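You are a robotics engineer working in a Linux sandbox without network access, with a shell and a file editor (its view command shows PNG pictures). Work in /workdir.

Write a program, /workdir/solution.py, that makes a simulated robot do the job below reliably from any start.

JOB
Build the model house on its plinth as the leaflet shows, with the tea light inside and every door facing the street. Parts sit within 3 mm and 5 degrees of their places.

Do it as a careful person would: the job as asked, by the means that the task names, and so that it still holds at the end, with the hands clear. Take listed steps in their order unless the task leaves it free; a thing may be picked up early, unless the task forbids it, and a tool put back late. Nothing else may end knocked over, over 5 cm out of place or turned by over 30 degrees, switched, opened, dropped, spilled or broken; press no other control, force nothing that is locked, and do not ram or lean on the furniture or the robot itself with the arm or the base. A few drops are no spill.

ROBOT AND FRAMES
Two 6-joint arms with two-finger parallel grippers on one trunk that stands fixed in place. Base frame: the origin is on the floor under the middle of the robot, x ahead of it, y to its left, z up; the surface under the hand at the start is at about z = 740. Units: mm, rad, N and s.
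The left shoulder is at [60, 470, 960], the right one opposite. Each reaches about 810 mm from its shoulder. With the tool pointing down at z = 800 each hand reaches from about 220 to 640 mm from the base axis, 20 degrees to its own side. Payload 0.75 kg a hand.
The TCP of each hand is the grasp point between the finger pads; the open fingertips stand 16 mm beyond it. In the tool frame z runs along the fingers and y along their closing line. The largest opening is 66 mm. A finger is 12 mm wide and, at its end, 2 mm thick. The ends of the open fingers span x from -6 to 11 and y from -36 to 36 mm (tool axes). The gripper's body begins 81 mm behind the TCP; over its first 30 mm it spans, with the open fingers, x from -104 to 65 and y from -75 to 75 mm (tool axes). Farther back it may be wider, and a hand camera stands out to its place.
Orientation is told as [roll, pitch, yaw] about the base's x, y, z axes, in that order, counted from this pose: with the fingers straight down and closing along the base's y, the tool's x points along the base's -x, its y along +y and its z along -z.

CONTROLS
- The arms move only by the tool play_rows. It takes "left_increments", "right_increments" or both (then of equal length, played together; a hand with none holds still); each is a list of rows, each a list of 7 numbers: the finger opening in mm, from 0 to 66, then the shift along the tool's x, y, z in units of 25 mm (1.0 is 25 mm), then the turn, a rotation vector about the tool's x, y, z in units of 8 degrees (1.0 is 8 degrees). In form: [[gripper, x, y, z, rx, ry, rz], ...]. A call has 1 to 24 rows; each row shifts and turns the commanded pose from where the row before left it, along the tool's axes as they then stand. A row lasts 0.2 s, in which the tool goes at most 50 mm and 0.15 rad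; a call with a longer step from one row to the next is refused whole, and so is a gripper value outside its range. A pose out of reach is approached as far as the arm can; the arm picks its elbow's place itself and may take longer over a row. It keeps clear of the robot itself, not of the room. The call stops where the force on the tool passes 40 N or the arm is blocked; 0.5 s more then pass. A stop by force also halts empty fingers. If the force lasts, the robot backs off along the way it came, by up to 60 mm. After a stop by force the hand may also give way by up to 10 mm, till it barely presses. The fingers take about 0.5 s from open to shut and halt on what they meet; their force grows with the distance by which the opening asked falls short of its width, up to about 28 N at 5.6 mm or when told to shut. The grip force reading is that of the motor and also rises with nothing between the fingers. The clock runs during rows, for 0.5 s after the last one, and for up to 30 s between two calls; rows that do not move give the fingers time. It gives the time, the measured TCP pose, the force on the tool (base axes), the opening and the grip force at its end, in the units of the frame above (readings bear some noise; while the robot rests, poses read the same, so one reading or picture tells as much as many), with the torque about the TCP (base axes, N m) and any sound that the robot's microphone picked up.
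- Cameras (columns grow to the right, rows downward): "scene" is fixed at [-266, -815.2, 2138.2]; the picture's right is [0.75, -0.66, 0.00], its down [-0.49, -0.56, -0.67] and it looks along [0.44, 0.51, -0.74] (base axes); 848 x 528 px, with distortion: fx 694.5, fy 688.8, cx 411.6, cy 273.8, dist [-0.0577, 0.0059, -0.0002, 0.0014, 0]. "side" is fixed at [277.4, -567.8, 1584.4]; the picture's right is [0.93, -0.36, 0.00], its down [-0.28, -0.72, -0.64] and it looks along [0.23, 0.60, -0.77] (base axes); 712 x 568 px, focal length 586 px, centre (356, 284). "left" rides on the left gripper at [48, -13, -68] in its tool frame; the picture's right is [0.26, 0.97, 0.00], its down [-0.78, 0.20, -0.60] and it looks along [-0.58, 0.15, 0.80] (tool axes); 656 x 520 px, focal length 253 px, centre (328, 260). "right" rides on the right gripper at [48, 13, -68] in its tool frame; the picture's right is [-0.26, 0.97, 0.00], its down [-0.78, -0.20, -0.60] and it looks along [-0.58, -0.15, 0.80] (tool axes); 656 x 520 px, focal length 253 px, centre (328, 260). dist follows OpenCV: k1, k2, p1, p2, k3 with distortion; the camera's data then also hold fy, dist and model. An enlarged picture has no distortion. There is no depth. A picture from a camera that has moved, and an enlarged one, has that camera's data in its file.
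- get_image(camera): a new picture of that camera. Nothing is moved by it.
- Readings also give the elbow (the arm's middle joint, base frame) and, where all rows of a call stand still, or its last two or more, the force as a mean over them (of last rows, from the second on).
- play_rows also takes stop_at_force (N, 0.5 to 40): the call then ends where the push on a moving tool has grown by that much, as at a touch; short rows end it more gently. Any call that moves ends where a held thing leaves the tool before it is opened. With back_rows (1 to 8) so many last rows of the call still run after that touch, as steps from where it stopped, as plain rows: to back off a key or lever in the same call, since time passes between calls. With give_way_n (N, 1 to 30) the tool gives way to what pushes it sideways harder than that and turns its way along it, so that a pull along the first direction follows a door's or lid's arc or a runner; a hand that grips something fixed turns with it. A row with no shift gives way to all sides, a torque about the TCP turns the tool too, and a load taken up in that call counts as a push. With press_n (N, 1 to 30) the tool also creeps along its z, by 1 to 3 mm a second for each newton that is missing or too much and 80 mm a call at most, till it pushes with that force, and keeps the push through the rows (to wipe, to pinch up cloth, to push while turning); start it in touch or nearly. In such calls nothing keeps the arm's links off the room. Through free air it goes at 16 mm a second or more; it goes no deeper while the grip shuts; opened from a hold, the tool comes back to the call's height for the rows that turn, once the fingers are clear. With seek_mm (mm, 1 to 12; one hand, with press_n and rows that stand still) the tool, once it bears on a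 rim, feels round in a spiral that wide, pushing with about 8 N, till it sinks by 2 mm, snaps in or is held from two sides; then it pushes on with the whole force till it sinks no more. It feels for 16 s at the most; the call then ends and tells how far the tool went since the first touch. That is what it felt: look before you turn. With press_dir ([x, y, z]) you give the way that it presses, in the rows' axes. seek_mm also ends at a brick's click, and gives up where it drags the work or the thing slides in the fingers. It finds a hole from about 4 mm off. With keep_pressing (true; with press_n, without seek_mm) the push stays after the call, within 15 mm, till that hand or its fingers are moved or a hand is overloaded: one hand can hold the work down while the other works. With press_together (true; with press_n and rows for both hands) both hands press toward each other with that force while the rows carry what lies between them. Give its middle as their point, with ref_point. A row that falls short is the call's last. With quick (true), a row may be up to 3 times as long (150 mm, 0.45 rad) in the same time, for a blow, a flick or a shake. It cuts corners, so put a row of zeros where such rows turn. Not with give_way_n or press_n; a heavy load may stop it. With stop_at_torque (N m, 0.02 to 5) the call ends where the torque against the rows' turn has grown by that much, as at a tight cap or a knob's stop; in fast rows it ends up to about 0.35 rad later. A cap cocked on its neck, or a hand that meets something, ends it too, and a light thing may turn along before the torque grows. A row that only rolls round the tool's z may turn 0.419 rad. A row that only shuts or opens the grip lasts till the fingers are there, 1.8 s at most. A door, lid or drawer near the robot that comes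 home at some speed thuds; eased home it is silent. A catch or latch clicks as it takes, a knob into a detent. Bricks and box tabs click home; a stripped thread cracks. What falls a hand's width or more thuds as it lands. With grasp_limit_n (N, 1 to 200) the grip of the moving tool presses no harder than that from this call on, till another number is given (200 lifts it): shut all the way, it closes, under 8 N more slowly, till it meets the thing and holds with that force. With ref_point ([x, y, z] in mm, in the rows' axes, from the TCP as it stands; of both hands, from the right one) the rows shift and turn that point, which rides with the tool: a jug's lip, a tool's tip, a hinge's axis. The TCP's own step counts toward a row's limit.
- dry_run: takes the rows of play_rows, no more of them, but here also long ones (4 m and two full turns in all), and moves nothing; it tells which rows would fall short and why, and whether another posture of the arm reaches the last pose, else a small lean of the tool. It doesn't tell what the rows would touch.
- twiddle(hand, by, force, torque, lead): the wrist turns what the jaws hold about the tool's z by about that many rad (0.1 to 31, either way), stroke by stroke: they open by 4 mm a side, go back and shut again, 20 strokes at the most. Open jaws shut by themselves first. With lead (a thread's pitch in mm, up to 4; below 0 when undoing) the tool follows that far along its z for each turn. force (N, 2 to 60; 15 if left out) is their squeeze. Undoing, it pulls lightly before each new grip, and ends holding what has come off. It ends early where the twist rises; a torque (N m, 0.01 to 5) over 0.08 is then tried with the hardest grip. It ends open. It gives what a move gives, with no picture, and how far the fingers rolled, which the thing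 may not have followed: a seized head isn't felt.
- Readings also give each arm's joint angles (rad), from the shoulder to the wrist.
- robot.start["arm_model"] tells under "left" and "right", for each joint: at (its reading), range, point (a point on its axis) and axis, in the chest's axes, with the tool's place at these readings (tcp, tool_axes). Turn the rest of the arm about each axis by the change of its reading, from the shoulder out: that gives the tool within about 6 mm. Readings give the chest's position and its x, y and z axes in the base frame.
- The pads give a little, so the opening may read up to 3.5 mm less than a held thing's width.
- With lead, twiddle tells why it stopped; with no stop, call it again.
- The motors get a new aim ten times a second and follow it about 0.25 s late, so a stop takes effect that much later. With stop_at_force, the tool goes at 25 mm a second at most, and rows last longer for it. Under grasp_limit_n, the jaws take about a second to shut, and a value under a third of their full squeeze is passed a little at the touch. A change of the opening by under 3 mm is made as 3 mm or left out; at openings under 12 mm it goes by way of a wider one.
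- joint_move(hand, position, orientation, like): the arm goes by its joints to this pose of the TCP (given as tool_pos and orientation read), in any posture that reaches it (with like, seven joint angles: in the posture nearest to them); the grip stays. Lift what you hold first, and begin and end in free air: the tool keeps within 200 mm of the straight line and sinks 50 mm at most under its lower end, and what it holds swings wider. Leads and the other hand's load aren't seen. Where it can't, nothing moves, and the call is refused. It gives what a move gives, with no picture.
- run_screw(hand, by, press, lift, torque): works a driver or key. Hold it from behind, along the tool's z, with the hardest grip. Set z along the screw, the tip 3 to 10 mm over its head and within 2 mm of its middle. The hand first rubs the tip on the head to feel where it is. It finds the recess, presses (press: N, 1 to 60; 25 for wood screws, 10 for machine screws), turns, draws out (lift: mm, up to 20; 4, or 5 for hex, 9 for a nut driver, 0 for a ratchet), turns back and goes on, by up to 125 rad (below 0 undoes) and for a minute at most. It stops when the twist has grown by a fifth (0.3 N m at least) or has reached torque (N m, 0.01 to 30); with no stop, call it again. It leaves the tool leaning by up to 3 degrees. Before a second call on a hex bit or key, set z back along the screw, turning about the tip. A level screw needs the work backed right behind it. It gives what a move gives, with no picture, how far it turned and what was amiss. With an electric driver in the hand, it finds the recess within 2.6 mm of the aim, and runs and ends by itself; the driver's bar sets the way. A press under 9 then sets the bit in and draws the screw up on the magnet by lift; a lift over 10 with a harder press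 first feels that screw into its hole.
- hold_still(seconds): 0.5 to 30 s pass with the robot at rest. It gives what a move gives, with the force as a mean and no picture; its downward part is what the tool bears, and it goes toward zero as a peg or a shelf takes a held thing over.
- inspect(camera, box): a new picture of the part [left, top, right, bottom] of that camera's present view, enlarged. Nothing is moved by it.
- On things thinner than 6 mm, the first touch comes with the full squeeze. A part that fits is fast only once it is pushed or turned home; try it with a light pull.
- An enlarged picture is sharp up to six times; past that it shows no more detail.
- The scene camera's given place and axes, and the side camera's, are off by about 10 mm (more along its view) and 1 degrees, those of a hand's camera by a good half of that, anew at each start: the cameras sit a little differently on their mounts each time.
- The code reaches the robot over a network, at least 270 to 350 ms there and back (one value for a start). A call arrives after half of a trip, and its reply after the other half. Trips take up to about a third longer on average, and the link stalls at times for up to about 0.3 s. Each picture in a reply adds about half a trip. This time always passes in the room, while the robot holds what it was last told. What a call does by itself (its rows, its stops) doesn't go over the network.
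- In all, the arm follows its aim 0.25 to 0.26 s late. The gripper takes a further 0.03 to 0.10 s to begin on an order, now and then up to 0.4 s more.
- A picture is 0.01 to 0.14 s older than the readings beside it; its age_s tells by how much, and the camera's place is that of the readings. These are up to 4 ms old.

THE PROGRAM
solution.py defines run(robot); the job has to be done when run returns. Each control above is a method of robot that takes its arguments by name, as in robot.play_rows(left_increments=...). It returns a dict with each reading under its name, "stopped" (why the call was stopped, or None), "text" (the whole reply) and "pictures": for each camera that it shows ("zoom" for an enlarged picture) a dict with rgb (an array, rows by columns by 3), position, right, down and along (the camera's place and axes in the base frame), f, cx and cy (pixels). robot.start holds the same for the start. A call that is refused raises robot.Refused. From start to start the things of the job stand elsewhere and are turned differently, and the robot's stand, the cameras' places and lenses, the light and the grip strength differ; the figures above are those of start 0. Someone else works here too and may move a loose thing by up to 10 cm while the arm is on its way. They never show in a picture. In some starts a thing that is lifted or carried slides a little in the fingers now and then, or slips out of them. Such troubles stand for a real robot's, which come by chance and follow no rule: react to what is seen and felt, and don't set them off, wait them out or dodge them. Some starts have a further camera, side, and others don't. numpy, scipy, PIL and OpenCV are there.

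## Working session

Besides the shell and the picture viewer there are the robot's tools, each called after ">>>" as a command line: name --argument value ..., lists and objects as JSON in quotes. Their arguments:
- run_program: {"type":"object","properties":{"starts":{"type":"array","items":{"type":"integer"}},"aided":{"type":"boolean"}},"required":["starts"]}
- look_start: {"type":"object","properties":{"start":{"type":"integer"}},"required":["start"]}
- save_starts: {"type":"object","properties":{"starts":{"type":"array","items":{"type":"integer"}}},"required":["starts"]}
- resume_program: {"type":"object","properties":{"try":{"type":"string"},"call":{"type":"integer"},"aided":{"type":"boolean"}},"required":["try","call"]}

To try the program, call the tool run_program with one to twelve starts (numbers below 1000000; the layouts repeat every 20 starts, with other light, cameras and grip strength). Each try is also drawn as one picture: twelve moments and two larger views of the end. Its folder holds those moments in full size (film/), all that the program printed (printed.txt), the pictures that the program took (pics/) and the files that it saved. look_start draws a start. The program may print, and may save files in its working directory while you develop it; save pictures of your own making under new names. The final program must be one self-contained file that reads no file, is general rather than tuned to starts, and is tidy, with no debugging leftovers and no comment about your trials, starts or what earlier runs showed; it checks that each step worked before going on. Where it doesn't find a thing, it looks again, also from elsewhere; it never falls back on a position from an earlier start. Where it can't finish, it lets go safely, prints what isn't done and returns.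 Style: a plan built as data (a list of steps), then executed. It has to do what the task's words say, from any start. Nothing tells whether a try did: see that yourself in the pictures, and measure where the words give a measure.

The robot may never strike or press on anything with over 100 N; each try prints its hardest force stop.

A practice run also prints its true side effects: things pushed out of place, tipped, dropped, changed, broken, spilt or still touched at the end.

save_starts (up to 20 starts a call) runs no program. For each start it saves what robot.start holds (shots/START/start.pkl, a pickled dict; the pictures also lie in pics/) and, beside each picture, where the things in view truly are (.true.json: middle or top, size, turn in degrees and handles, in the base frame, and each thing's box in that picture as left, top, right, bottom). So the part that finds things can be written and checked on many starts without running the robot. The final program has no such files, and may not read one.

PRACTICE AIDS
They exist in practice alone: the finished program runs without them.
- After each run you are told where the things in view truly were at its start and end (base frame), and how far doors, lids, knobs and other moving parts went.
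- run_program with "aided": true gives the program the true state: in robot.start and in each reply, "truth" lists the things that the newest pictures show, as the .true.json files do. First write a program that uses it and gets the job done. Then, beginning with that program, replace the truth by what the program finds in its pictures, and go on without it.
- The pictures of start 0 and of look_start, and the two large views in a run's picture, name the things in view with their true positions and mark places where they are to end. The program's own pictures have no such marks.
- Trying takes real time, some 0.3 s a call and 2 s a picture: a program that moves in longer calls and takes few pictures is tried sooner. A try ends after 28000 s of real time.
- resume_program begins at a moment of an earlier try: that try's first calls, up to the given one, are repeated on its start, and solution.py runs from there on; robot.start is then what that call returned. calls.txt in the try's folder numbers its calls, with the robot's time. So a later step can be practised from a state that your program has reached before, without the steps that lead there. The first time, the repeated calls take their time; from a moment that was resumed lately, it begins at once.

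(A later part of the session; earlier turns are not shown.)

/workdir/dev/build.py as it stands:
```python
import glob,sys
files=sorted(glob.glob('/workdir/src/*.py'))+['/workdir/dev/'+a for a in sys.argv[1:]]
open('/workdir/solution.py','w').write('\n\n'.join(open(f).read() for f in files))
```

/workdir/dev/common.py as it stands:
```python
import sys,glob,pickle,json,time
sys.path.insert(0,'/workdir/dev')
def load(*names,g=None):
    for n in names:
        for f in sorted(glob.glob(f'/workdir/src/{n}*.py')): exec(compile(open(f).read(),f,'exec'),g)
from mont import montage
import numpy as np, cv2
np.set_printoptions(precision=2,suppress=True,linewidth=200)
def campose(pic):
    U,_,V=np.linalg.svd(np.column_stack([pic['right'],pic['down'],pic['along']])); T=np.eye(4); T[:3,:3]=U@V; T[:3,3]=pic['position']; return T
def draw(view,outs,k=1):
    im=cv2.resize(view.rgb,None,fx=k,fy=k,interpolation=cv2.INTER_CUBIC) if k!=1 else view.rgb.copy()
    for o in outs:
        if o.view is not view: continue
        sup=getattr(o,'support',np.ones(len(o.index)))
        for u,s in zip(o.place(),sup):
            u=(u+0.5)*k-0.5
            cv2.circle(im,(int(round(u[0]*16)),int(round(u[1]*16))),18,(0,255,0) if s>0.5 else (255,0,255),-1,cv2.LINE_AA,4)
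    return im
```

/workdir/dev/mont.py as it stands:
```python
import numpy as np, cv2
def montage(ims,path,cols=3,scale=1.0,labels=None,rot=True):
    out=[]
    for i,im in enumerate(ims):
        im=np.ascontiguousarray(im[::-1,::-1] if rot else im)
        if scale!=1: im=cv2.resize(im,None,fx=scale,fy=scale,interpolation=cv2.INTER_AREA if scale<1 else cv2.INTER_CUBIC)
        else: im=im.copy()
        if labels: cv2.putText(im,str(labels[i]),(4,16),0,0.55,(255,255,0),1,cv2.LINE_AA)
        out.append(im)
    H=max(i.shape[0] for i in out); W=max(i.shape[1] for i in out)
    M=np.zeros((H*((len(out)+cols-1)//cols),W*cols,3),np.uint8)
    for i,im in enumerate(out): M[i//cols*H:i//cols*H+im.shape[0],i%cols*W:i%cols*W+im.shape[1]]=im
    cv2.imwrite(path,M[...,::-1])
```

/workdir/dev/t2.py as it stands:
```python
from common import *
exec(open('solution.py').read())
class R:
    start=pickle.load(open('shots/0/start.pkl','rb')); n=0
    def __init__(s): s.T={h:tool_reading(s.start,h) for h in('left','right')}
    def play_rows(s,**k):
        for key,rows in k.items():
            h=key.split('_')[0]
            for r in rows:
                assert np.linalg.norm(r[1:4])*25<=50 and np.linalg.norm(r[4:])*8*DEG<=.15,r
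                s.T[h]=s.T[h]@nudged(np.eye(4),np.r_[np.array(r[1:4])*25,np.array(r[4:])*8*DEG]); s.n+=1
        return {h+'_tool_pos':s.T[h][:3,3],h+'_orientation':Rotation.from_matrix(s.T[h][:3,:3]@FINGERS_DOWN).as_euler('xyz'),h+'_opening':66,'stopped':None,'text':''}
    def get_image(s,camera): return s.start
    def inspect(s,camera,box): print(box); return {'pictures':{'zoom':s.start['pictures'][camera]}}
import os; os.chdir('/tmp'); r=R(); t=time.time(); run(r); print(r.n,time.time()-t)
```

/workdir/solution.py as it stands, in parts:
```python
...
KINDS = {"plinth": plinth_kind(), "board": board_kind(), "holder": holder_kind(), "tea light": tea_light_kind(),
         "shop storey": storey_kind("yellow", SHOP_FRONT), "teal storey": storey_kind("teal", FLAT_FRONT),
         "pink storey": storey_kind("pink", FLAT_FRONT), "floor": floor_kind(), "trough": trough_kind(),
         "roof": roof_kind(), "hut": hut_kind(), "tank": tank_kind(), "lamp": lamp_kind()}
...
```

>>> run_program --starts '[0,1,2,3,4,5,6,7,8,9]'

```text
start 0: the program ran to its end; ended at 67 s after 34 calls; force stops 0; side effects: none; picture: runs/007_start0/film.png
truly, at the start (base frame, mm): tea light middle [468.0, 336.0, 766.0], turned 155.0 degrees; shop storey middle [574.0, 116.0, 771.0], turned -90.0 degrees; teal storey middle [603.0, 218.0, 771.0], turned -90.0 degrees; pink storey middle [654.0, 324.0, 771.0], turned -67.0 degrees; flower trough middle [494.0, 228.0, 763.0], turned -146.0 degrees; flower trough middle [530.0, 332.0, 763.0], turned -127.0 degrees; balcony floor middle [601.0, -172.0, 760.0], turned -90.0 degrees; balcony floor middle [601.0, -262.0, 760.0], turned -90.0 degrees; roof terrace middle [513.0, -350.0, 758.0], turned -90.0 degrees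; stair hut middle [467.0, -161.0, 770.0], turned 15.0 degrees; water tank middle [488.0, -262.0, 769.0], turned -90.0 degrees; street lamp middle [623.0, -347.0, 811.0], turned -90.0 degrees; storey board middle [558.0, 218.0, 744.0], turned -90.0 degrees; street plinth middle [548.0, -22.0, 757.0], turned -90.0 degrees; balcony board middle [558.0, -262.0, 752.0], turned -90.0 degrees; orange t-shirt middle [559.0, 506.0, 772.0], its own corners (two of the hem, then the upper outer ends) [[563.0, 427.0, 741.0], [555.0, 499.0, 741.0], [657.0, 555.0, 741.0], [482.0, 451.0, 741.0]], the middle of its top edge [581.0, 590.0, 745.0], 20% lying open
truly, at the end (base frame, mm): tea light middle [468.0, 336.0, 766.0], turned 155.0 degrees; shop storey middle [574.0, 116.0, 771.0], turned -90.0 degrees; teal storey middle [603.0, 218.0, 771.0], turned -90.0 degrees; pink storey middle [654.0, 324.0, 771.0], turned -67.0 degrees; flower trough middle [494.0, 228.0, 763.0], turned -146.0 degrees; flower trough middle [530.0, 332.0, 763.0], turned -127.0 degrees; balcony floor middle [601.0, -172.0, 760.0], turned -90.0 degrees; balcony floor middle [601.0, -262.0, 760.0], turned -90.0 degrees; roof terrace middle [513.0, -350.0, 758.0], turned -90.0 degrees; stair hut middle [467.0, -161.0, 770.0], turned 15.0 degrees; water tank middle [488.0, -262.0, 769.0], turned -90.0 degrees; street lamp middle [623.0, -347.0, 811.0], turned -90.0 degrees; balcony board middle [558.0, -262.0, 752.0], turned -90.0 degrees; storey board middle [558.0, 218.0, 744.0], turned -90.0 degrees; checked napkin middle [573.0, -484.0, 765.0], its own corners [[550.0, -581.0, 761.0], [614.0, -478.0, 740.0], [524.0, -388.0, 740.0], [470.0, -527.0, 741.0]], 24% lying open; orange t-shirt middle [559.0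, 506.0, 772.0], its own corners (two of the hem, then the upper outer ends) [[563.0, 427.0, 741.0], [555.0, 499.0, 741.0], [657.0, 555.0, 741.0], [482.0, 451.0, 741.0]], the middle of its top edge [581.0, 590.0, 745.0], 20% lying open

start 1: the program ran to its end; ended at 70 s after 34 calls; force stops 0; side effects: none; picture: runs/007_start1/film.png
truly, at the start (base frame, mm): tea light middle [522.0, 197.0, 766.0], turned 23.0 degrees; shop storey middle [667.0, 112.0, 769.0], turned 123.0 degrees; teal storey middle [595.0, 215.0, 771.0], turned -91.0 degrees; pink storey middle [568.0, 337.0, 771.0], turned 164.0 degrees; flower trough middle [451.0, 281.0, 763.0], turned 26.0 degrees; flower trough middle [440.0, 373.0, 751.0], turned 17.0 degrees; balcony floor middle [667.0, -161.0, 759.0], turned -65.0 degrees; balcony floor middle [601.0, -262.0, 760.0], turned -90.0 degrees; roof terrace middle [513.0, -350.0, 758.0], turned -90.0 degrees; stair hut middle [455.0, -183.0, 770.0], turned -94.0 degrees; water tank middle [543.0, -162.0, 769.0], turned -102.0 degrees; street lamp middle [623.0, -347.0, 811.0], turned -90.0 degrees; balcony board middle [558.0, -262.0, 752.0], turned -90.0 degrees; street plinth middle [548.0, -22.0, 757.0], turned -90.0 degrees; storey board middle [550.0, 216.0, 744.0], turned -91.0 degrees; checked napkin middle [573.0, -484.0, 764.0], its own corners [[555.0, -579.0, 751.0], [615.0, -478.0, 740.0], [524.0, -388.0, 740.0], [470.0, -527.0, 741.0]], 24% lying open
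truly, at the end (base frame, mm): tea light middle [522.0, 197.0, 766.0], turned 23.0 degrees; shop storey middle [667.0, 112.0, 769.0], turned 123.0 degrees; teal storey middle [595.0, 215.0, 771.0], turned -91.0 degrees; pink storey middle [568.0, 337.0, 771.0], turned 164.0 degrees; flower trough middle [451.0, 281.0, 763.0], turned 26.0 degrees; flower trough middle [440.0, 373.0, 751.0], turned 17.0 degrees; balcony floor middle [667.0, -161.0, 759.0], turned -65.0 degrees; balcony floor middle [601.0, -262.0, 760.0], turned -90.0 degrees; roof terrace middle [513.0, -350.0, 758.0], turned -90.0 degrees; stair hut middle [455.0, -183.0, 770.0], turned -94.0 degrees; water tank middle [543.0, -162.0, 769.0], turned -102.0 degrees; street lamp middle [623.0, -347.0, 811.0], turned -90.0 degrees; balcony board middle [558.0, -262.0, 752.0], turned -90.0 degrees; storey board middle [550.0, 216.0, 744.0], turned -91.0 degrees; orange t-shirt middle [559.0, 506.0, 772.0], its own corners (two of the hem, then the upper outer ends) [[563.0, 427.0, 741.0], [555.0, 499.0, 741.0], [657.0, 555.0, 741.0], [482.0, 451.0, 741.0]], the middle of its top edge [581.0, 590.0, 745.0], 20% lying open; checked napkin middle [573.0, -484.0, 764.0], its own corners [[554.0, -579.0, 751.0], [615.0, -478.0, 740.0], [524.0, -388.0, 740.0], [470.0, -527.0, 741.0]], 24% lying open

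start 2: the program ran to its end; ended at 66 s after 34 calls; force stops 0; side effects: none; picture: runs/007_start2/film.png
truly, at the start (base frame, mm): tea light middle [521.0, 162.0, 766.0], turned 60.0 degrees; shop storey middle [643.0, 174.0, 771.0], turned 140.0 degrees; teal storey middle [447.0, 308.0, 771.0], turned -109.0 degrees; pink storey middle [597.0, 363.0, 769.0], turned 95.0 degrees; flower trough middle [561.0, 274.0, 763.0], turned 129.0 degrees; flower trough middle [663.0, 285.0, 762.0], turned 42.0 degrees; balcony floor middle [599.0, -161.0, 760.0], turned 32.0 degrees; balcony floor middle [661.0, -286.0, 760.0], turned 91.0 degrees; roof terrace middle [513.0, -350.0, 758.0], turned -90.0 degrees; stair hut middle [470.0, -123.0, 767.0], turned -92.0 degrees; water tank middle [558.0, -271.0, 769.0], turned -62.0 degrees; street lamp middle [623.0, -347.0, 811.0], turned -90.0 degrees; storey board middle [553.0, 223.0, 744.0], turned -89.0 degrees; orange t-shirt middle [559.0, 506.0, 772.0], its own corners (two of the hem, then the upper outer ends) [[563.0, 427.0, 741.0], [555.0, 499.0, 741.0], [657.0, 555.0, 741.0], [482.0, 451.0, 741.0]], the middle of its top edge [581.0, 590.0, 745.0], 20% lying open; street plinth middle [548.0, -22.0, 757.0], turned -90.0 degrees; balcony board middle [558.0, -262.0, 752.0], turned -90.0 degrees
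truly, at the end (base frame, mm): tea light middle [521.0, 162.0, 766.0], turned 60.0 degrees; shop storey middle [643.0, 174.0, 771.0], turned 140.0 degrees; teal storey middle [447.0, 308.0, 771.0], turned -109.0 degrees; pink storey middle [597.0, 363.0, 769.0], turned 95.0 degrees; flower trough middle [561.0, 274.0, 763.0], turned 129.0 degrees; flower trough middle [663.0, 285.0, 762.0], turned 42.0 degrees; balcony floor middle [599.0, -161.0, 760.0], turned 32.0 degrees; balcony floor middle [661.0, -286.0, 760.0], turned 91.0 degrees; roof terrace middle [513.0, -350.0, 758.0], turned -90.0 degrees; stair hut middle [470.0, -123.0, 767.0], turned -92.0 degrees; water tank middle [558.0, -271.0, 769.0], turned -62.0 degrees; street lamp middle [623.0, -347.0, 811.0], turned -90.0 degrees; balcony board middle [558.0, -262.0, 752.0], turned -90.0 degrees; storey board middle [553.0, 223.0, 744.0], turned -89.0 degrees; orange t-shirt middle [559.0, 506.0, 772.0], its own corners (two of the hem, then the upper outer ends) [[563.0, 427.0, 741.0], [555.0, 499.0, 741.0], [657.0, 555.0, 741.0], [482.0, 451.0, 741.0]], the middle of its top edge [581.0, 590.0, 745.0], 20% lying open; checked napkin middle [573.0, -484.0, 764.0], its own corners [[551.0, -581.0, 757.0], [617.0, -478.0, 740.0], [524.0, -388.0, 740.0], [470.0, -526.0, 741.0]], 24% lying open

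start 3: the program ran to its end; ended at 70 s after 34 calls; force stops 0; side effects: none; picture: runs/007_start3/film.png
truly, at the start (base frame, mm): tea light middle [496.0, 73.0, 762.0], turned 115.0 degrees; shop storey middle [595.0, 131.0, 771.0], turned -88.0 degrees; teal storey middle [627.0, 224.0, 771.0], turned -111.0 degrees; pink storey middle [463.0, 302.0, 771.0], turned 109.0 degrees; flower trough middle [500.0, 180.0, 763.0], turned -168.0 degrees; flower trough middle [479.0, 230.0, 763.0], turned -25.0 degrees; balcony floor middle [567.0, -173.0, 760.0], turned -71.0 degrees; balcony floor middle [601.0, -262.0, 760.0], turned -90.0 degrees; roof terrace middle [513.0, -350.0, 758.0], turned -90.0 degrees; stair hut middle [458.0, -195.0, 770.0], turned 94.0 degrees; water tank middle [474.0, -268.0, 769.0], turned -157.0 degrees; street lamp middle [623.0, -347.0, 811.0], turned -90.0 degrees; storey board middle [547.0, 217.0, 744.0], turned -88.0 degrees; street plinth middle [548.0, -22.0, 757.0], turned -90.0 degrees
truly, at the end (base frame, mm): tea light middle [496.0, 73.0, 762.0], turned 115.0 degrees; shop storey middle [595.0, 131.0, 771.0], turned -88.0 degrees; teal storey middle [627.0, 224.0, 771.0], turned -111.0 degrees; pink storey middle [463.0, 302.0, 771.0], turned 109.0 degrees; flower trough middle [500.0, 180.0, 763.0], turned -168.0 degrees; flower trough middle [479.0, 230.0, 763.0], turned -25.0 degrees; balcony floor middle [567.0, -173.0, 760.0], turned -71.0 degrees; balcony floor middle [601.0, -262.0, 760.0], turned -90.0 degrees; roof terrace middle [513.0, -350.0, 758.0], turned -90.0 degrees; stair hut middle [458.0, -195.0, 770.0], turned 94.0 degrees; water tank middle [474.0, -268.0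, 769.0], turned -157.0 degrees; street lamp middle [623.0, -347.0, 811.0], turned -90.0 degrees; balcony board middle [558.0, -262.0, 752.0], turned -90.0 degrees; storey board middle [547.0, 217.0, 744.0], turned -88.0 degrees; orange t-shirt middle [559.0, 506.0, 772.0], its own corners (two of the hem, then the upper outer ends) [[563.0, 427.0, 741.0], [555.0, 499.0, 741.0], [657.0, 555.0, 741.0], [482.0, 451.0, 741.0]], the middle of its top edge [581.0, 590.0, 745.0], 20% lying open; checked napkin middle [573.0, -484.0, 764.0], its own corners [[554.0, -579.0, 751.0], [614.0, -478.0, 740.0], [524.0, -388.0, 740.0], [471.0, -527.0, 741.0]], 24% lying open

start 4: the program ran to its end; ended at 67 s after 34 calls; force stops 0; side effects: none; picture: runs/007_start4/film.png
truly, at the start (base frame, mm): tea light middle [556.0, 149.0, 766.0], turned -121.0 degrees; shop storey middle [664.0, 100.0, 768.0], turned -50.0 degrees; teal storey middle [636.0, 208.0, 771.0], turned 1.0 degrees; pink storey middle [476.0, 238.0, 771.0], turned -72.0 degrees; flower trough middle [567.0, 245.0, 763.0], turned 2.0 degrees; flower trough middle [523.0, 317.0, 763.0], turned 20.0 degrees; balcony floor middle [648.0, -182.0, 760.0], turned 135.0 degrees; balcony floor middle [654.0, -287.0, 760.0], turned 89.0 degrees; roof terrace middle [513.0, -350.0, 758.0], turned -90.0 degrees; stair hut middle [506.0, -167.0, 770.0], turned -150.0 degrees; water tank middle [488.0, -262.0, 769.0], turned -90.0 degrees; street lamp middle [623.0, -347.0, 811.0], turned -90.0 degrees; storey board middle [558.0, 218.0, 744.0], turned -90.0 degrees; street plinth middle [548.0, -22.0, 757.0], turned -90.0 degrees; balcony board middle [558.0, -262.0, 752.0], turned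 -90.0 degrees
truly, at the end (base frame, mm): tea light middle [556.0, 149.0, 766.0], turned -121.0 degrees; shop storey middle [664.0, 100.0, 768.0], turned -50.0 degrees; teal storey middle [636.0, 208.0, 771.0], turned 1.0 degrees; pink storey middle [476.0, 238.0, 771.0], turned -72.0 degrees; flower trough middle [567.0, 245.0, 763.0], turned 2.0 degrees; flower trough middle [523.0, 317.0, 763.0], turned 20.0 degrees; balcony floor middle [648.0, -182.0, 760.0], turned 135.0 degrees; balcony floor middle [654.0, -287.0, 760.0], turned 89.0 degrees; roof terrace middle [513.0, -350.0, 758.0], turned -90.0 degrees; stair hut middle [506.0, -167.0, 770.0], turned -150.0 degrees; water tank middle [488.0, -262.0, 769.0], turned -90.0 degrees; street lamp middle [623.0, -347.0, 811.0], turned -90.0 degrees; balcony board middle [558.0, -262.0, 752.0], turned -90.0 degrees; storey board middle [558.0, 218.0, 744.0], turned -90.0 degrees; orange t-shirt middle [559.0, 506.0, 772.0], its own corners (two of the hem, then the upper outer ends) [[563.0, 427.0, 741.0], [555.0, 499.0, 741.0], [657.0, 555.0, 741.0], [482.0, 451.0, 741.0]], the middle of its top edge [581.0, 590.0, 745.0], 20% lying open; checked napkin middle [573.0, -484.0, 764.0], its own corners [[554.0, -579.0, 752.0], [614.0, -478.0, 740.0], [524.0, -388.0, 740.0], [470.0, -527.0, 741.0]], 24% lying open

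start 5: the program ran to its end; ended at 66 s after 34 calls; force stops 0; side effects: none; picture: runs/007_start5/film.png
truly, at the start (base frame, mm): tea light middle [696.0, 106.0, 755.0], turned -93.0 degrees; shop storey middle [567.0, 115.0, 771.0], turned 156.0 degrees; teal storey middle [603.0, 218.0, 771.0], turned -90.0 degrees; pink storey middle [631.0, 336.0, 771.0], turned -135.0 degrees; flower trough middle [520.0, 309.0, 763.0], turned -118.0 degrees; flower trough middle [463.0, 285.0, 763.0], turned -112.0 degrees; balcony floor middle [634.0, -164.0, 760.0], turned 180.0 degrees; balcony floor middle [601.0, -262.0, 760.0], turned -90.0 degrees; roof terrace middle [513.0, -350.0, 758.0], turned -90.0 degrees; stair hut middle [442.0, -179.0, 767.0], turned -115.0 degrees; water tank middle [555.0, -174.0, 769.0], turned -72.0 degrees; street lamp middle [623.0, -347.0, 811.0], turned -90.0 degrees; street plinth middle [548.0, -22.0, 757.0], turned -90.0 degrees; balcony board middle [558.0, -262.0, 752.0], turned -90.0 degrees; storey board middle [558.0, 218.0, 744.0], turned -90.0 degrees
truly, at the end (base frame, mm): tea light middle [696.0, 106.0, 755.0], turned -93.0 degrees; shop storey middle [567.0, 115.0, 771.0], turned 156.0 degrees; teal storey middle [603.0, 218.0, 771.0], turned -90.0 degrees; pink storey middle [631.0, 336.0, 771.0], turned -135.0 degrees; flower trough middle [520.0, 309.0, 763.0], turned -118.0 degrees; flower trough middle [463.0, 285.0, 763.0], turned -112.0 degrees; balcony floor middle [634.0, -164.0, 760.0], turned 180.0 degrees; balcony floor middle [601.0, -262.0, 760.0], turned -90.0 degrees; roof terrace middle [513.0, -350.0, 758.0], turned -90.0 degrees; stair hut middle [442.0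, -179.0, 767.0], turned -115.0 degrees; water tank middle [555.0, -174.0, 769.0], turned -72.0 degrees; street lamp middle [623.0, -347.0, 811.0], turned -90.0 degrees; balcony board middle [558.0, -262.0, 752.0], turned -90.0 degrees; storey board middle [558.0, 218.0, 744.0], turned -90.0 degrees; orange t-shirt middle [559.0, 506.0, 772.0], its own corners (two of the hem, then the upper outer ends) [[563.0, 427.0, 741.0], [555.0, 499.0, 741.0], [657.0, 555.0, 741.0], [482.0, 451.0, 741.0]], the middle of its top edge [581.0, 590.0, 745.0], 20% lying open; checked napkin middle [573.0, -484.0, 764.0], its own corners [[550.0, -581.0, 758.0], [614.0, -478.0, 740.0], [524.0, -388.0, 740.0], [471.0, -526.0, 741.0]], 24% lying open

start 6: the program ran to its end; ended at 69 s after 34 calls; force stops 0; side effects: none; picture: runs/007_start6/film.png
truly, at the start (base frame, mm): tea light middle [441.0, 286.0, 762.0], turned 80.0 degrees; shop storey middle [650.0, 109.0, 770.0], turned -8.0 degrees; teal storey middle [603.0, 218.0, 771.0], turned -90.0 degrees; pink storey middle [609.0, 347.0, 771.0], turned 162.0 degrees; flower trough middle [519.0, 231.0, 763.0], turned 158.0 degrees; flower trough middle [527.0, 334.0, 763.0], turned -134.0 degrees; balcony floor middle [589.0, -185.0, 760.0], turned -81.0 degrees; balcony floor middle [601.0, -262.0, 760.0], turned -90.0 degrees; roof terrace middle [513.0, -350.0, 758.0], turned -90.0 degrees; stair hut middle [473.0, -115.0, 766.0], turned -174.0 degrees; water tank middle [488.0, -262.0, 769.0], turned -90.0 degrees; street lamp middle [623.0, -347.0, 811.0], turned -90.0 degrees; storey board middle [558.0, 218.0, 744.0], turned -90.0 degrees; street plinth middle [548.0, -22.0, 757.0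], turned -90.0 degrees
truly, at the end (base frame, mm): tea light middle [441.0, 286.0, 762.0], turned 80.0 degrees; shop storey middle [650.0, 109.0, 770.0], turned -8.0 degrees; teal storey middle [603.0, 218.0, 771.0], turned -90.0 degrees; pink storey middle [609.0, 347.0, 771.0], turned 162.0 degrees; flower trough middle [519.0, 231.0, 763.0], turned 158.0 degrees; flower trough middle [527.0, 334.0, 763.0], turned -134.0 degrees; balcony floor middle [589.0, -185.0, 760.0], turned -81.0 degrees; balcony floor middle [601.0, -262.0, 760.0], turned -90.0 degrees; roof terrace middle [513.0, -350.0, 758.0], turned -90.0 degrees; stair hut middle [473.0, -115.0, 766.0], turned -174.0 degrees; water tank middle [488.0, -262.0, 769.0], turned -90.0 degrees; street lamp middle [623.0, -347.0, 811.0], turned -90.0 degrees; balcony board middle [558.0, -262.0, 752.0], turned -90.0 degrees; storey board middle [558.0, 218.0, 744.0], turned -90.0 degrees; checked napkin middle [573.0, -484.0, 764.0], its own corners [[555.0, -578.0, 751.0], [615.0, -478.0, 740.0], [524.0, -388.0, 740.0], [470.0, -526.0, 741.0]], 24% lying open; orange t-shirt middle [559.0, 506.0, 772.0], its own corners (two of the hem, then the upper outer ends) [[563.0, 427.0, 741.0], [555.0, 499.0, 741.0], [657.0, 555.0, 741.0], [482.0, 451.0, 741.0]], the middle of its top edge [581.0, 590.0, 745.0], 20% lying open

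start 7: the program ran to its end; ended at 68 s after 34 calls; force stops 0; side effects: none; picture: runs/007_start7/film.png
truly, at the start (base frame, mm): tea light middle [442.0, 330.0, 762.0], turned -147.0 degrees; shop storey middle [618.0, 192.0, 771.0], turned 166.0 degrees; teal storey middle [637.0, 280.0, 771.0], turned -90.0 degrees; pink storey middle [534.0, 326.0, 771.0], turned -150.0 degrees; flower trough middle [498.0, 218.0, 763.0], turned -90.0 degrees; flower trough middle [459.0, 109.0, 763.0], turned -71.0 degrees; balcony floor middle [609.0, -169.0, 759.0], turned -96.0 degrees; balcony floor middle [599.0, -259.0, 759.0], turned -96.0 degrees; roof terrace middle [503.0, -337.0, 757.0], turned -96.0 degrees; stair hut middle [447.0, -144.0, 766.0], turned -79.0 degrees; water tank middle [499.0, -254.0, 769.0], turned -22.0 degrees; street lamp middle [612.0, -346.0, 810.0], turned -96.0 degrees; street plinth middle [548.0, -22.0, 757.0], turned -90.0 degrees; storey board middle [558.0, 218.0, 744.0], turned -90.0 degrees; balcony board middle [557.0, -254.0, 752.0], turned -96.0 degrees; orange t-shirt middle [559.0, 506.0, 772.0], its own corners (two of the hem, then the upper outer ends) [[563.0, 427.0, 741.0], [555.0, 499.0, 741.0], [657.0, 555.0, 741.0], [482.0, 451.0, 741.0]], the middle of its top edge [581.0, 590.0, 745.0], 20% lying open
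truly, at the end (base frame, mm): tea light middle [442.0, 330.0, 762.0], turned -147.0 degrees; shop storey middle [618.0, 192.0, 771.0], turned 166.0 degrees; teal storey middle [637.0, 280.0, 771.0], turned -90.0 degrees; pink storey middle [534.0, 326.0, 771.0], turned -150.0 degrees; flower trough middle [498.0, 218.0, 763.0], turned -90.0 degrees; flower trough middle [459.0, 109.0, 763.0], turned -71.0 degrees; balcony floor middle [609.0, -169.0, 759.0], turned -96.0 degrees; balcony floor middle [599.0, -259.0, 759.0], turned -96.0 degrees; roof terrace middle [503.0, -337.0, 757.0], turned -96.0 degrees; stair hut middle [447.0, -144.0, 766.0], turned -79.0 degrees; water tank middle [499.0, -254.0, 769.0], turned -22.0 degrees; street lamp middle [612.0, -346.0, 810.0], turned -96.0 degrees; balcony board middle [557.0, -254.0, 752.0], turned -96.0 degrees; storey board middle [558.0, 218.0, 744.0], turned -90.0 degrees; orange t-shirt middle [559.0, 506.0, 772.0], its own corners (two of the hem, then the upper outer ends) [[563.0, 427.0, 741.0], [555.0, 499.0, 741.0], [657.0, 555.0, 741.0], [482.0, 451.0, 741.0]], the middle of its top edge [581.0, 590.0, 745.0], 20% lying open; checked napkin middle [572.0, -486.0, 765.0], its own corners [[547.0, -581.0, 759.0], [614.0, -477.0, 740.0], [524.0, -388.0, 740.0], [469.0, -525.0, 742.0]], 24% lying open

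start 8: the program ran to its end; ended at 69 s after 34 calls; force stops 0; side effects: none; picture: runs/007_start8/film.png
truly, at the start (base frame, mm): tea light middle [468.0, 192.0, 766.0], turned -139.0 degrees; shop storey middle [577.0, 115.0, 771.0], turned -7.0 degrees; teal storey middle [629.0, 224.0, 771.0], turned -97.0 degrees; pink storey middle [586.0, 304.0, 771.0], turned -83.0 degrees; flower trough middle [523.0, 221.0, 763.0], turned -56.0 degrees; flower trough middle [456.0, 262.0, 763.0], turned 80.0 degrees; balcony floor middle [613.0, -165.0, 759.0], turned -95.0 degrees; balcony floor middle [605.0, -254.0, 759.0], turned -95.0 degrees; roof terrace middle [509.0, -334.0, 757.0], turned -95.0 degrees; stair hut middle [473.0, -131.0, 769.0], turned 176.0 degrees; water tank middle [486.0, -213.0, 769.0], turned 21.0 degrees; street lamp middle [619.0, -341.0, 810.0], turned -95.0 degrees; storey board middle [552.0, 211.0, 744.0], turned -83.0 degrees; street plinth middle [548.0, -22.0, 757.0], turned -90.0 degrees
truly, at the end (base frame, mm): tea light middle [468.0, 192.0, 766.0], turned -139.0 degrees; shop storey middle [577.0, 115.0, 771.0], turned -7.0 degrees; teal storey middle [629.0, 224.0, 771.0], turned -97.0 degrees; pink storey middle [586.0, 304.0, 771.0], turned -83.0 degrees; flower trough middle [523.0, 221.0, 763.0], turned -56.0 degrees; flower trough middle [456.0, 262.0, 763.0], turned 80.0 degrees; balcony floor middle [613.0, -165.0, 759.0], turned -95.0 degrees; balcony floor middle [605.0, -254.0, 759.0], turned -95.0 degrees; roof terrace middle [509.0, -334.0, 757.0], turned -95.0 degrees; stair hut middle [473.0, -131.0, 769.0], turned 176.0 degrees; water tank middle [486.0, -213.0, 769.0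], turned 21.0 degrees; street lamp middle [619.0, -341.0, 810.0], turned -95.0 degrees; balcony board middle [562.0, -250.0, 752.0], turned -95.0 degrees; storey board middle [552.0, 211.0, 744.0], turned -83.0 degrees; checked napkin middle [572.0, -486.0, 765.0], its own corners [[547.0, -581.0, 759.0], [614.0, -477.0, 740.0], [524.0, -388.0, 740.0], [469.0, -525.0, 742.0]], 24% lying open; orange t-shirt middle [559.0, 506.0, 772.0], its own corners (two of the hem, then the upper outer ends) [[563.0, 427.0, 741.0], [555.0, 499.0, 741.0], [657.0, 555.0, 741.0], [482.0, 451.0, 741.0]], the middle of its top edge [581.0, 590.0, 745.0], 20% lying open

start 9: the program ran to its end; ended at 69 s after 34 calls; force stops 0; side effects: none; picture: runs/007_start9/film.png
truly, at the start (base frame, mm): tea light middle [466.0, 291.0, 766.0], turned 111.0 degrees; shop storey middle [616.0, 111.0, 771.0], turned -155.0 degrees; teal storey middle [533.0, 116.0, 771.0], turned -178.0 degrees; pink storey middle [592.0, 342.0, 771.0], turned 167.0 degrees; flower trough middle [428.0, 122.0, 751.0], turned -107.0 degrees; flower trough middle [510.0, 311.0, 763.0], turned -98.0 degrees; balcony floor middle [565.0, -160.0, 759.0], turned 174.0 degrees; balcony floor middle [663.0, -274.0, 759.0], turned 76.0 degrees; roof terrace middle [511.0, -345.0, 757.0], turned -89.0 degrees; stair hut middle [483.0, -168.0, 769.0], turned -89.0 degrees; water tank middle [484.0, -258.0, 769.0], turned -89.0 degrees; street lamp middle [621.0, -341.0, 810.0], turned -89.0 degrees; storey board middle [556.0, 222.0, 744.0], turned -88.0 degrees; street plinth middle [548.0, -22.0, 757.0], turned -90.0 degrees
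truly, at the end (base frame, mm): tea light middle [466.0, 291.0, 766.0], turned 111.0 degrees; shop storey middle [616.0, 111.0, 771.0], turned -155.0 degrees; teal storey middle [533.0, 116.0, 771.0], turned -178.0 degrees; pink storey middle [592.0, 342.0, 771.0], turned 167.0 degrees; flower trough middle [428.0, 122.0, 751.0], turned -107.0 degrees; flower trough middle [510.0, 311.0, 763.0], turned -98.0 degrees; balcony floor middle [565.0, -160.0, 759.0], turned 174.0 degrees; balcony floor middle [663.0, -274.0, 759.0], turned 76.0 degrees; roof terrace middle [511.0, -345.0, 757.0], turned -89.0 degrees; stair hut middle [483.0, -168.0, 769.0], turned -89.0 degrees; water tank middle [484.0, -258.0, 769.0], turned -89.0 degrees; street lamp middle [621.0, -341.0, 810.0], turned -89.0 degrees; balcony board middle [554.0, -257.0, 752.0], turned -89.0 degrees; storey board middle [556.0, 222.0, 744.0], turned -88.0 degrees; orange t-shirt middle [559.0, 506.0, 772.0], its own corners (two of the hem, then the upper outer ends) [[563.0, 427.0, 741.0], [555.0, 499.0, 741.0], [657.0, 555.0, 741.0], [482.0, 451.0, 741.0]], the middle of its top edge [581.0, 590.0, 745.0], 20% lying open; checked napkin middle [572.0, -486.0, 765.0], its own corners [[547.0, -581.0, 759.0], [614.0, -477.0, 740.0], [523.0, -390.0, 740.0], [469.0, -525.0, 742.0]], 24% lying open
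```

```bash
cd /workdir
python3 -c "
import json;d=json.load(open('shots/5/pics/000_left.true.json'));print(type(d)); print(json.dumps(d)[:900])"; cat show_truth.py; cat > dev/g1.py <<'E'
from common import *
ims=[]
st,P=pickle.load(open('runs/007_start5/log.pkl','rb')); ims+=[p['pic']['rgb'] for p in P]
ims=ims[:1]+ims[2:3]+ims[4:8]+ims[11:]
for s in (1,2,3,4,6,7,9): ims.append(pickle.load(open(f'runs/007_start{s}/log.pkl','rb'))[1][4 if s%2 else 11]['pic']['rgb'])
montage(ims,'pics/o.png',4,0.7)
E
python3 dev/g1.py
```

```text
<class 'dict'>
{"time_s": 0.0, "things": [{"name": "tea light", "centre": [696.0, 106.0, 755.0], "size": [30.0, 30.0, 36.0], "yaw": -93.0, "tilt": 91, "foot_top_z": [734.0, 775.0], "box": [282, 305, 298, 322]}, {"name": "shop storey", "centre": [567.0, 115.0, 771.0], "size": [50.0, 80.0, 46.0], "yaw": 156.0, "tilt": 0, "foot_top_z": [748.0, 794.0], "box": [276, 247, 332, 303]}, {"name": "teal storey", "centre": [603.0, 218.0, 771.0], "size": [50.0, 80.0, 46.0], "yaw": -90.0, "tilt": 0, "foot_top_z": [748.0, 794.0], "box": [336, 275, 377, 327]}, {"name": "pink storey", "centre": [631.0, 336.0, 771.0], "size": [50.0, 80.0, 46.0], "yaw": -135.0, "tilt": 0, "foot_top_z": [748.0, 794.0], "box": [382, 301, 434, 346]}, {"name": "flower trough", "centre": [520.0, 309.0, 763.0], "size": [46.0, 21.0, 31.0], "yaw": -118.0, "tilt": 0, "foot_top_z": [748.0, 779.0], "box": [404, 261, 424, 289]}, {"name": "flower tro
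import json,glob,sys,pickle
for s in range(20):
    T={}
    for f in sorted(glob.glob(f'shots/{s}/pics/*.true.json')):
        for t in json.load(open(f))['things']:
            T[(t['name'],tuple(t['centre']))]=t
    d=pickle.load(open(f'shots/{s}/start.pkl','rb'))
    print(s, 'side' in d['pictures'], '; '.join(f"{t['name']} {[int(v) for v in t['centre']]} y{t.get('yaw')} t{t.get('tilt')}" for t in T.values() if t.get('tilt') or (s>12 and 'board' in t['name']) or 'size' not in t))
```

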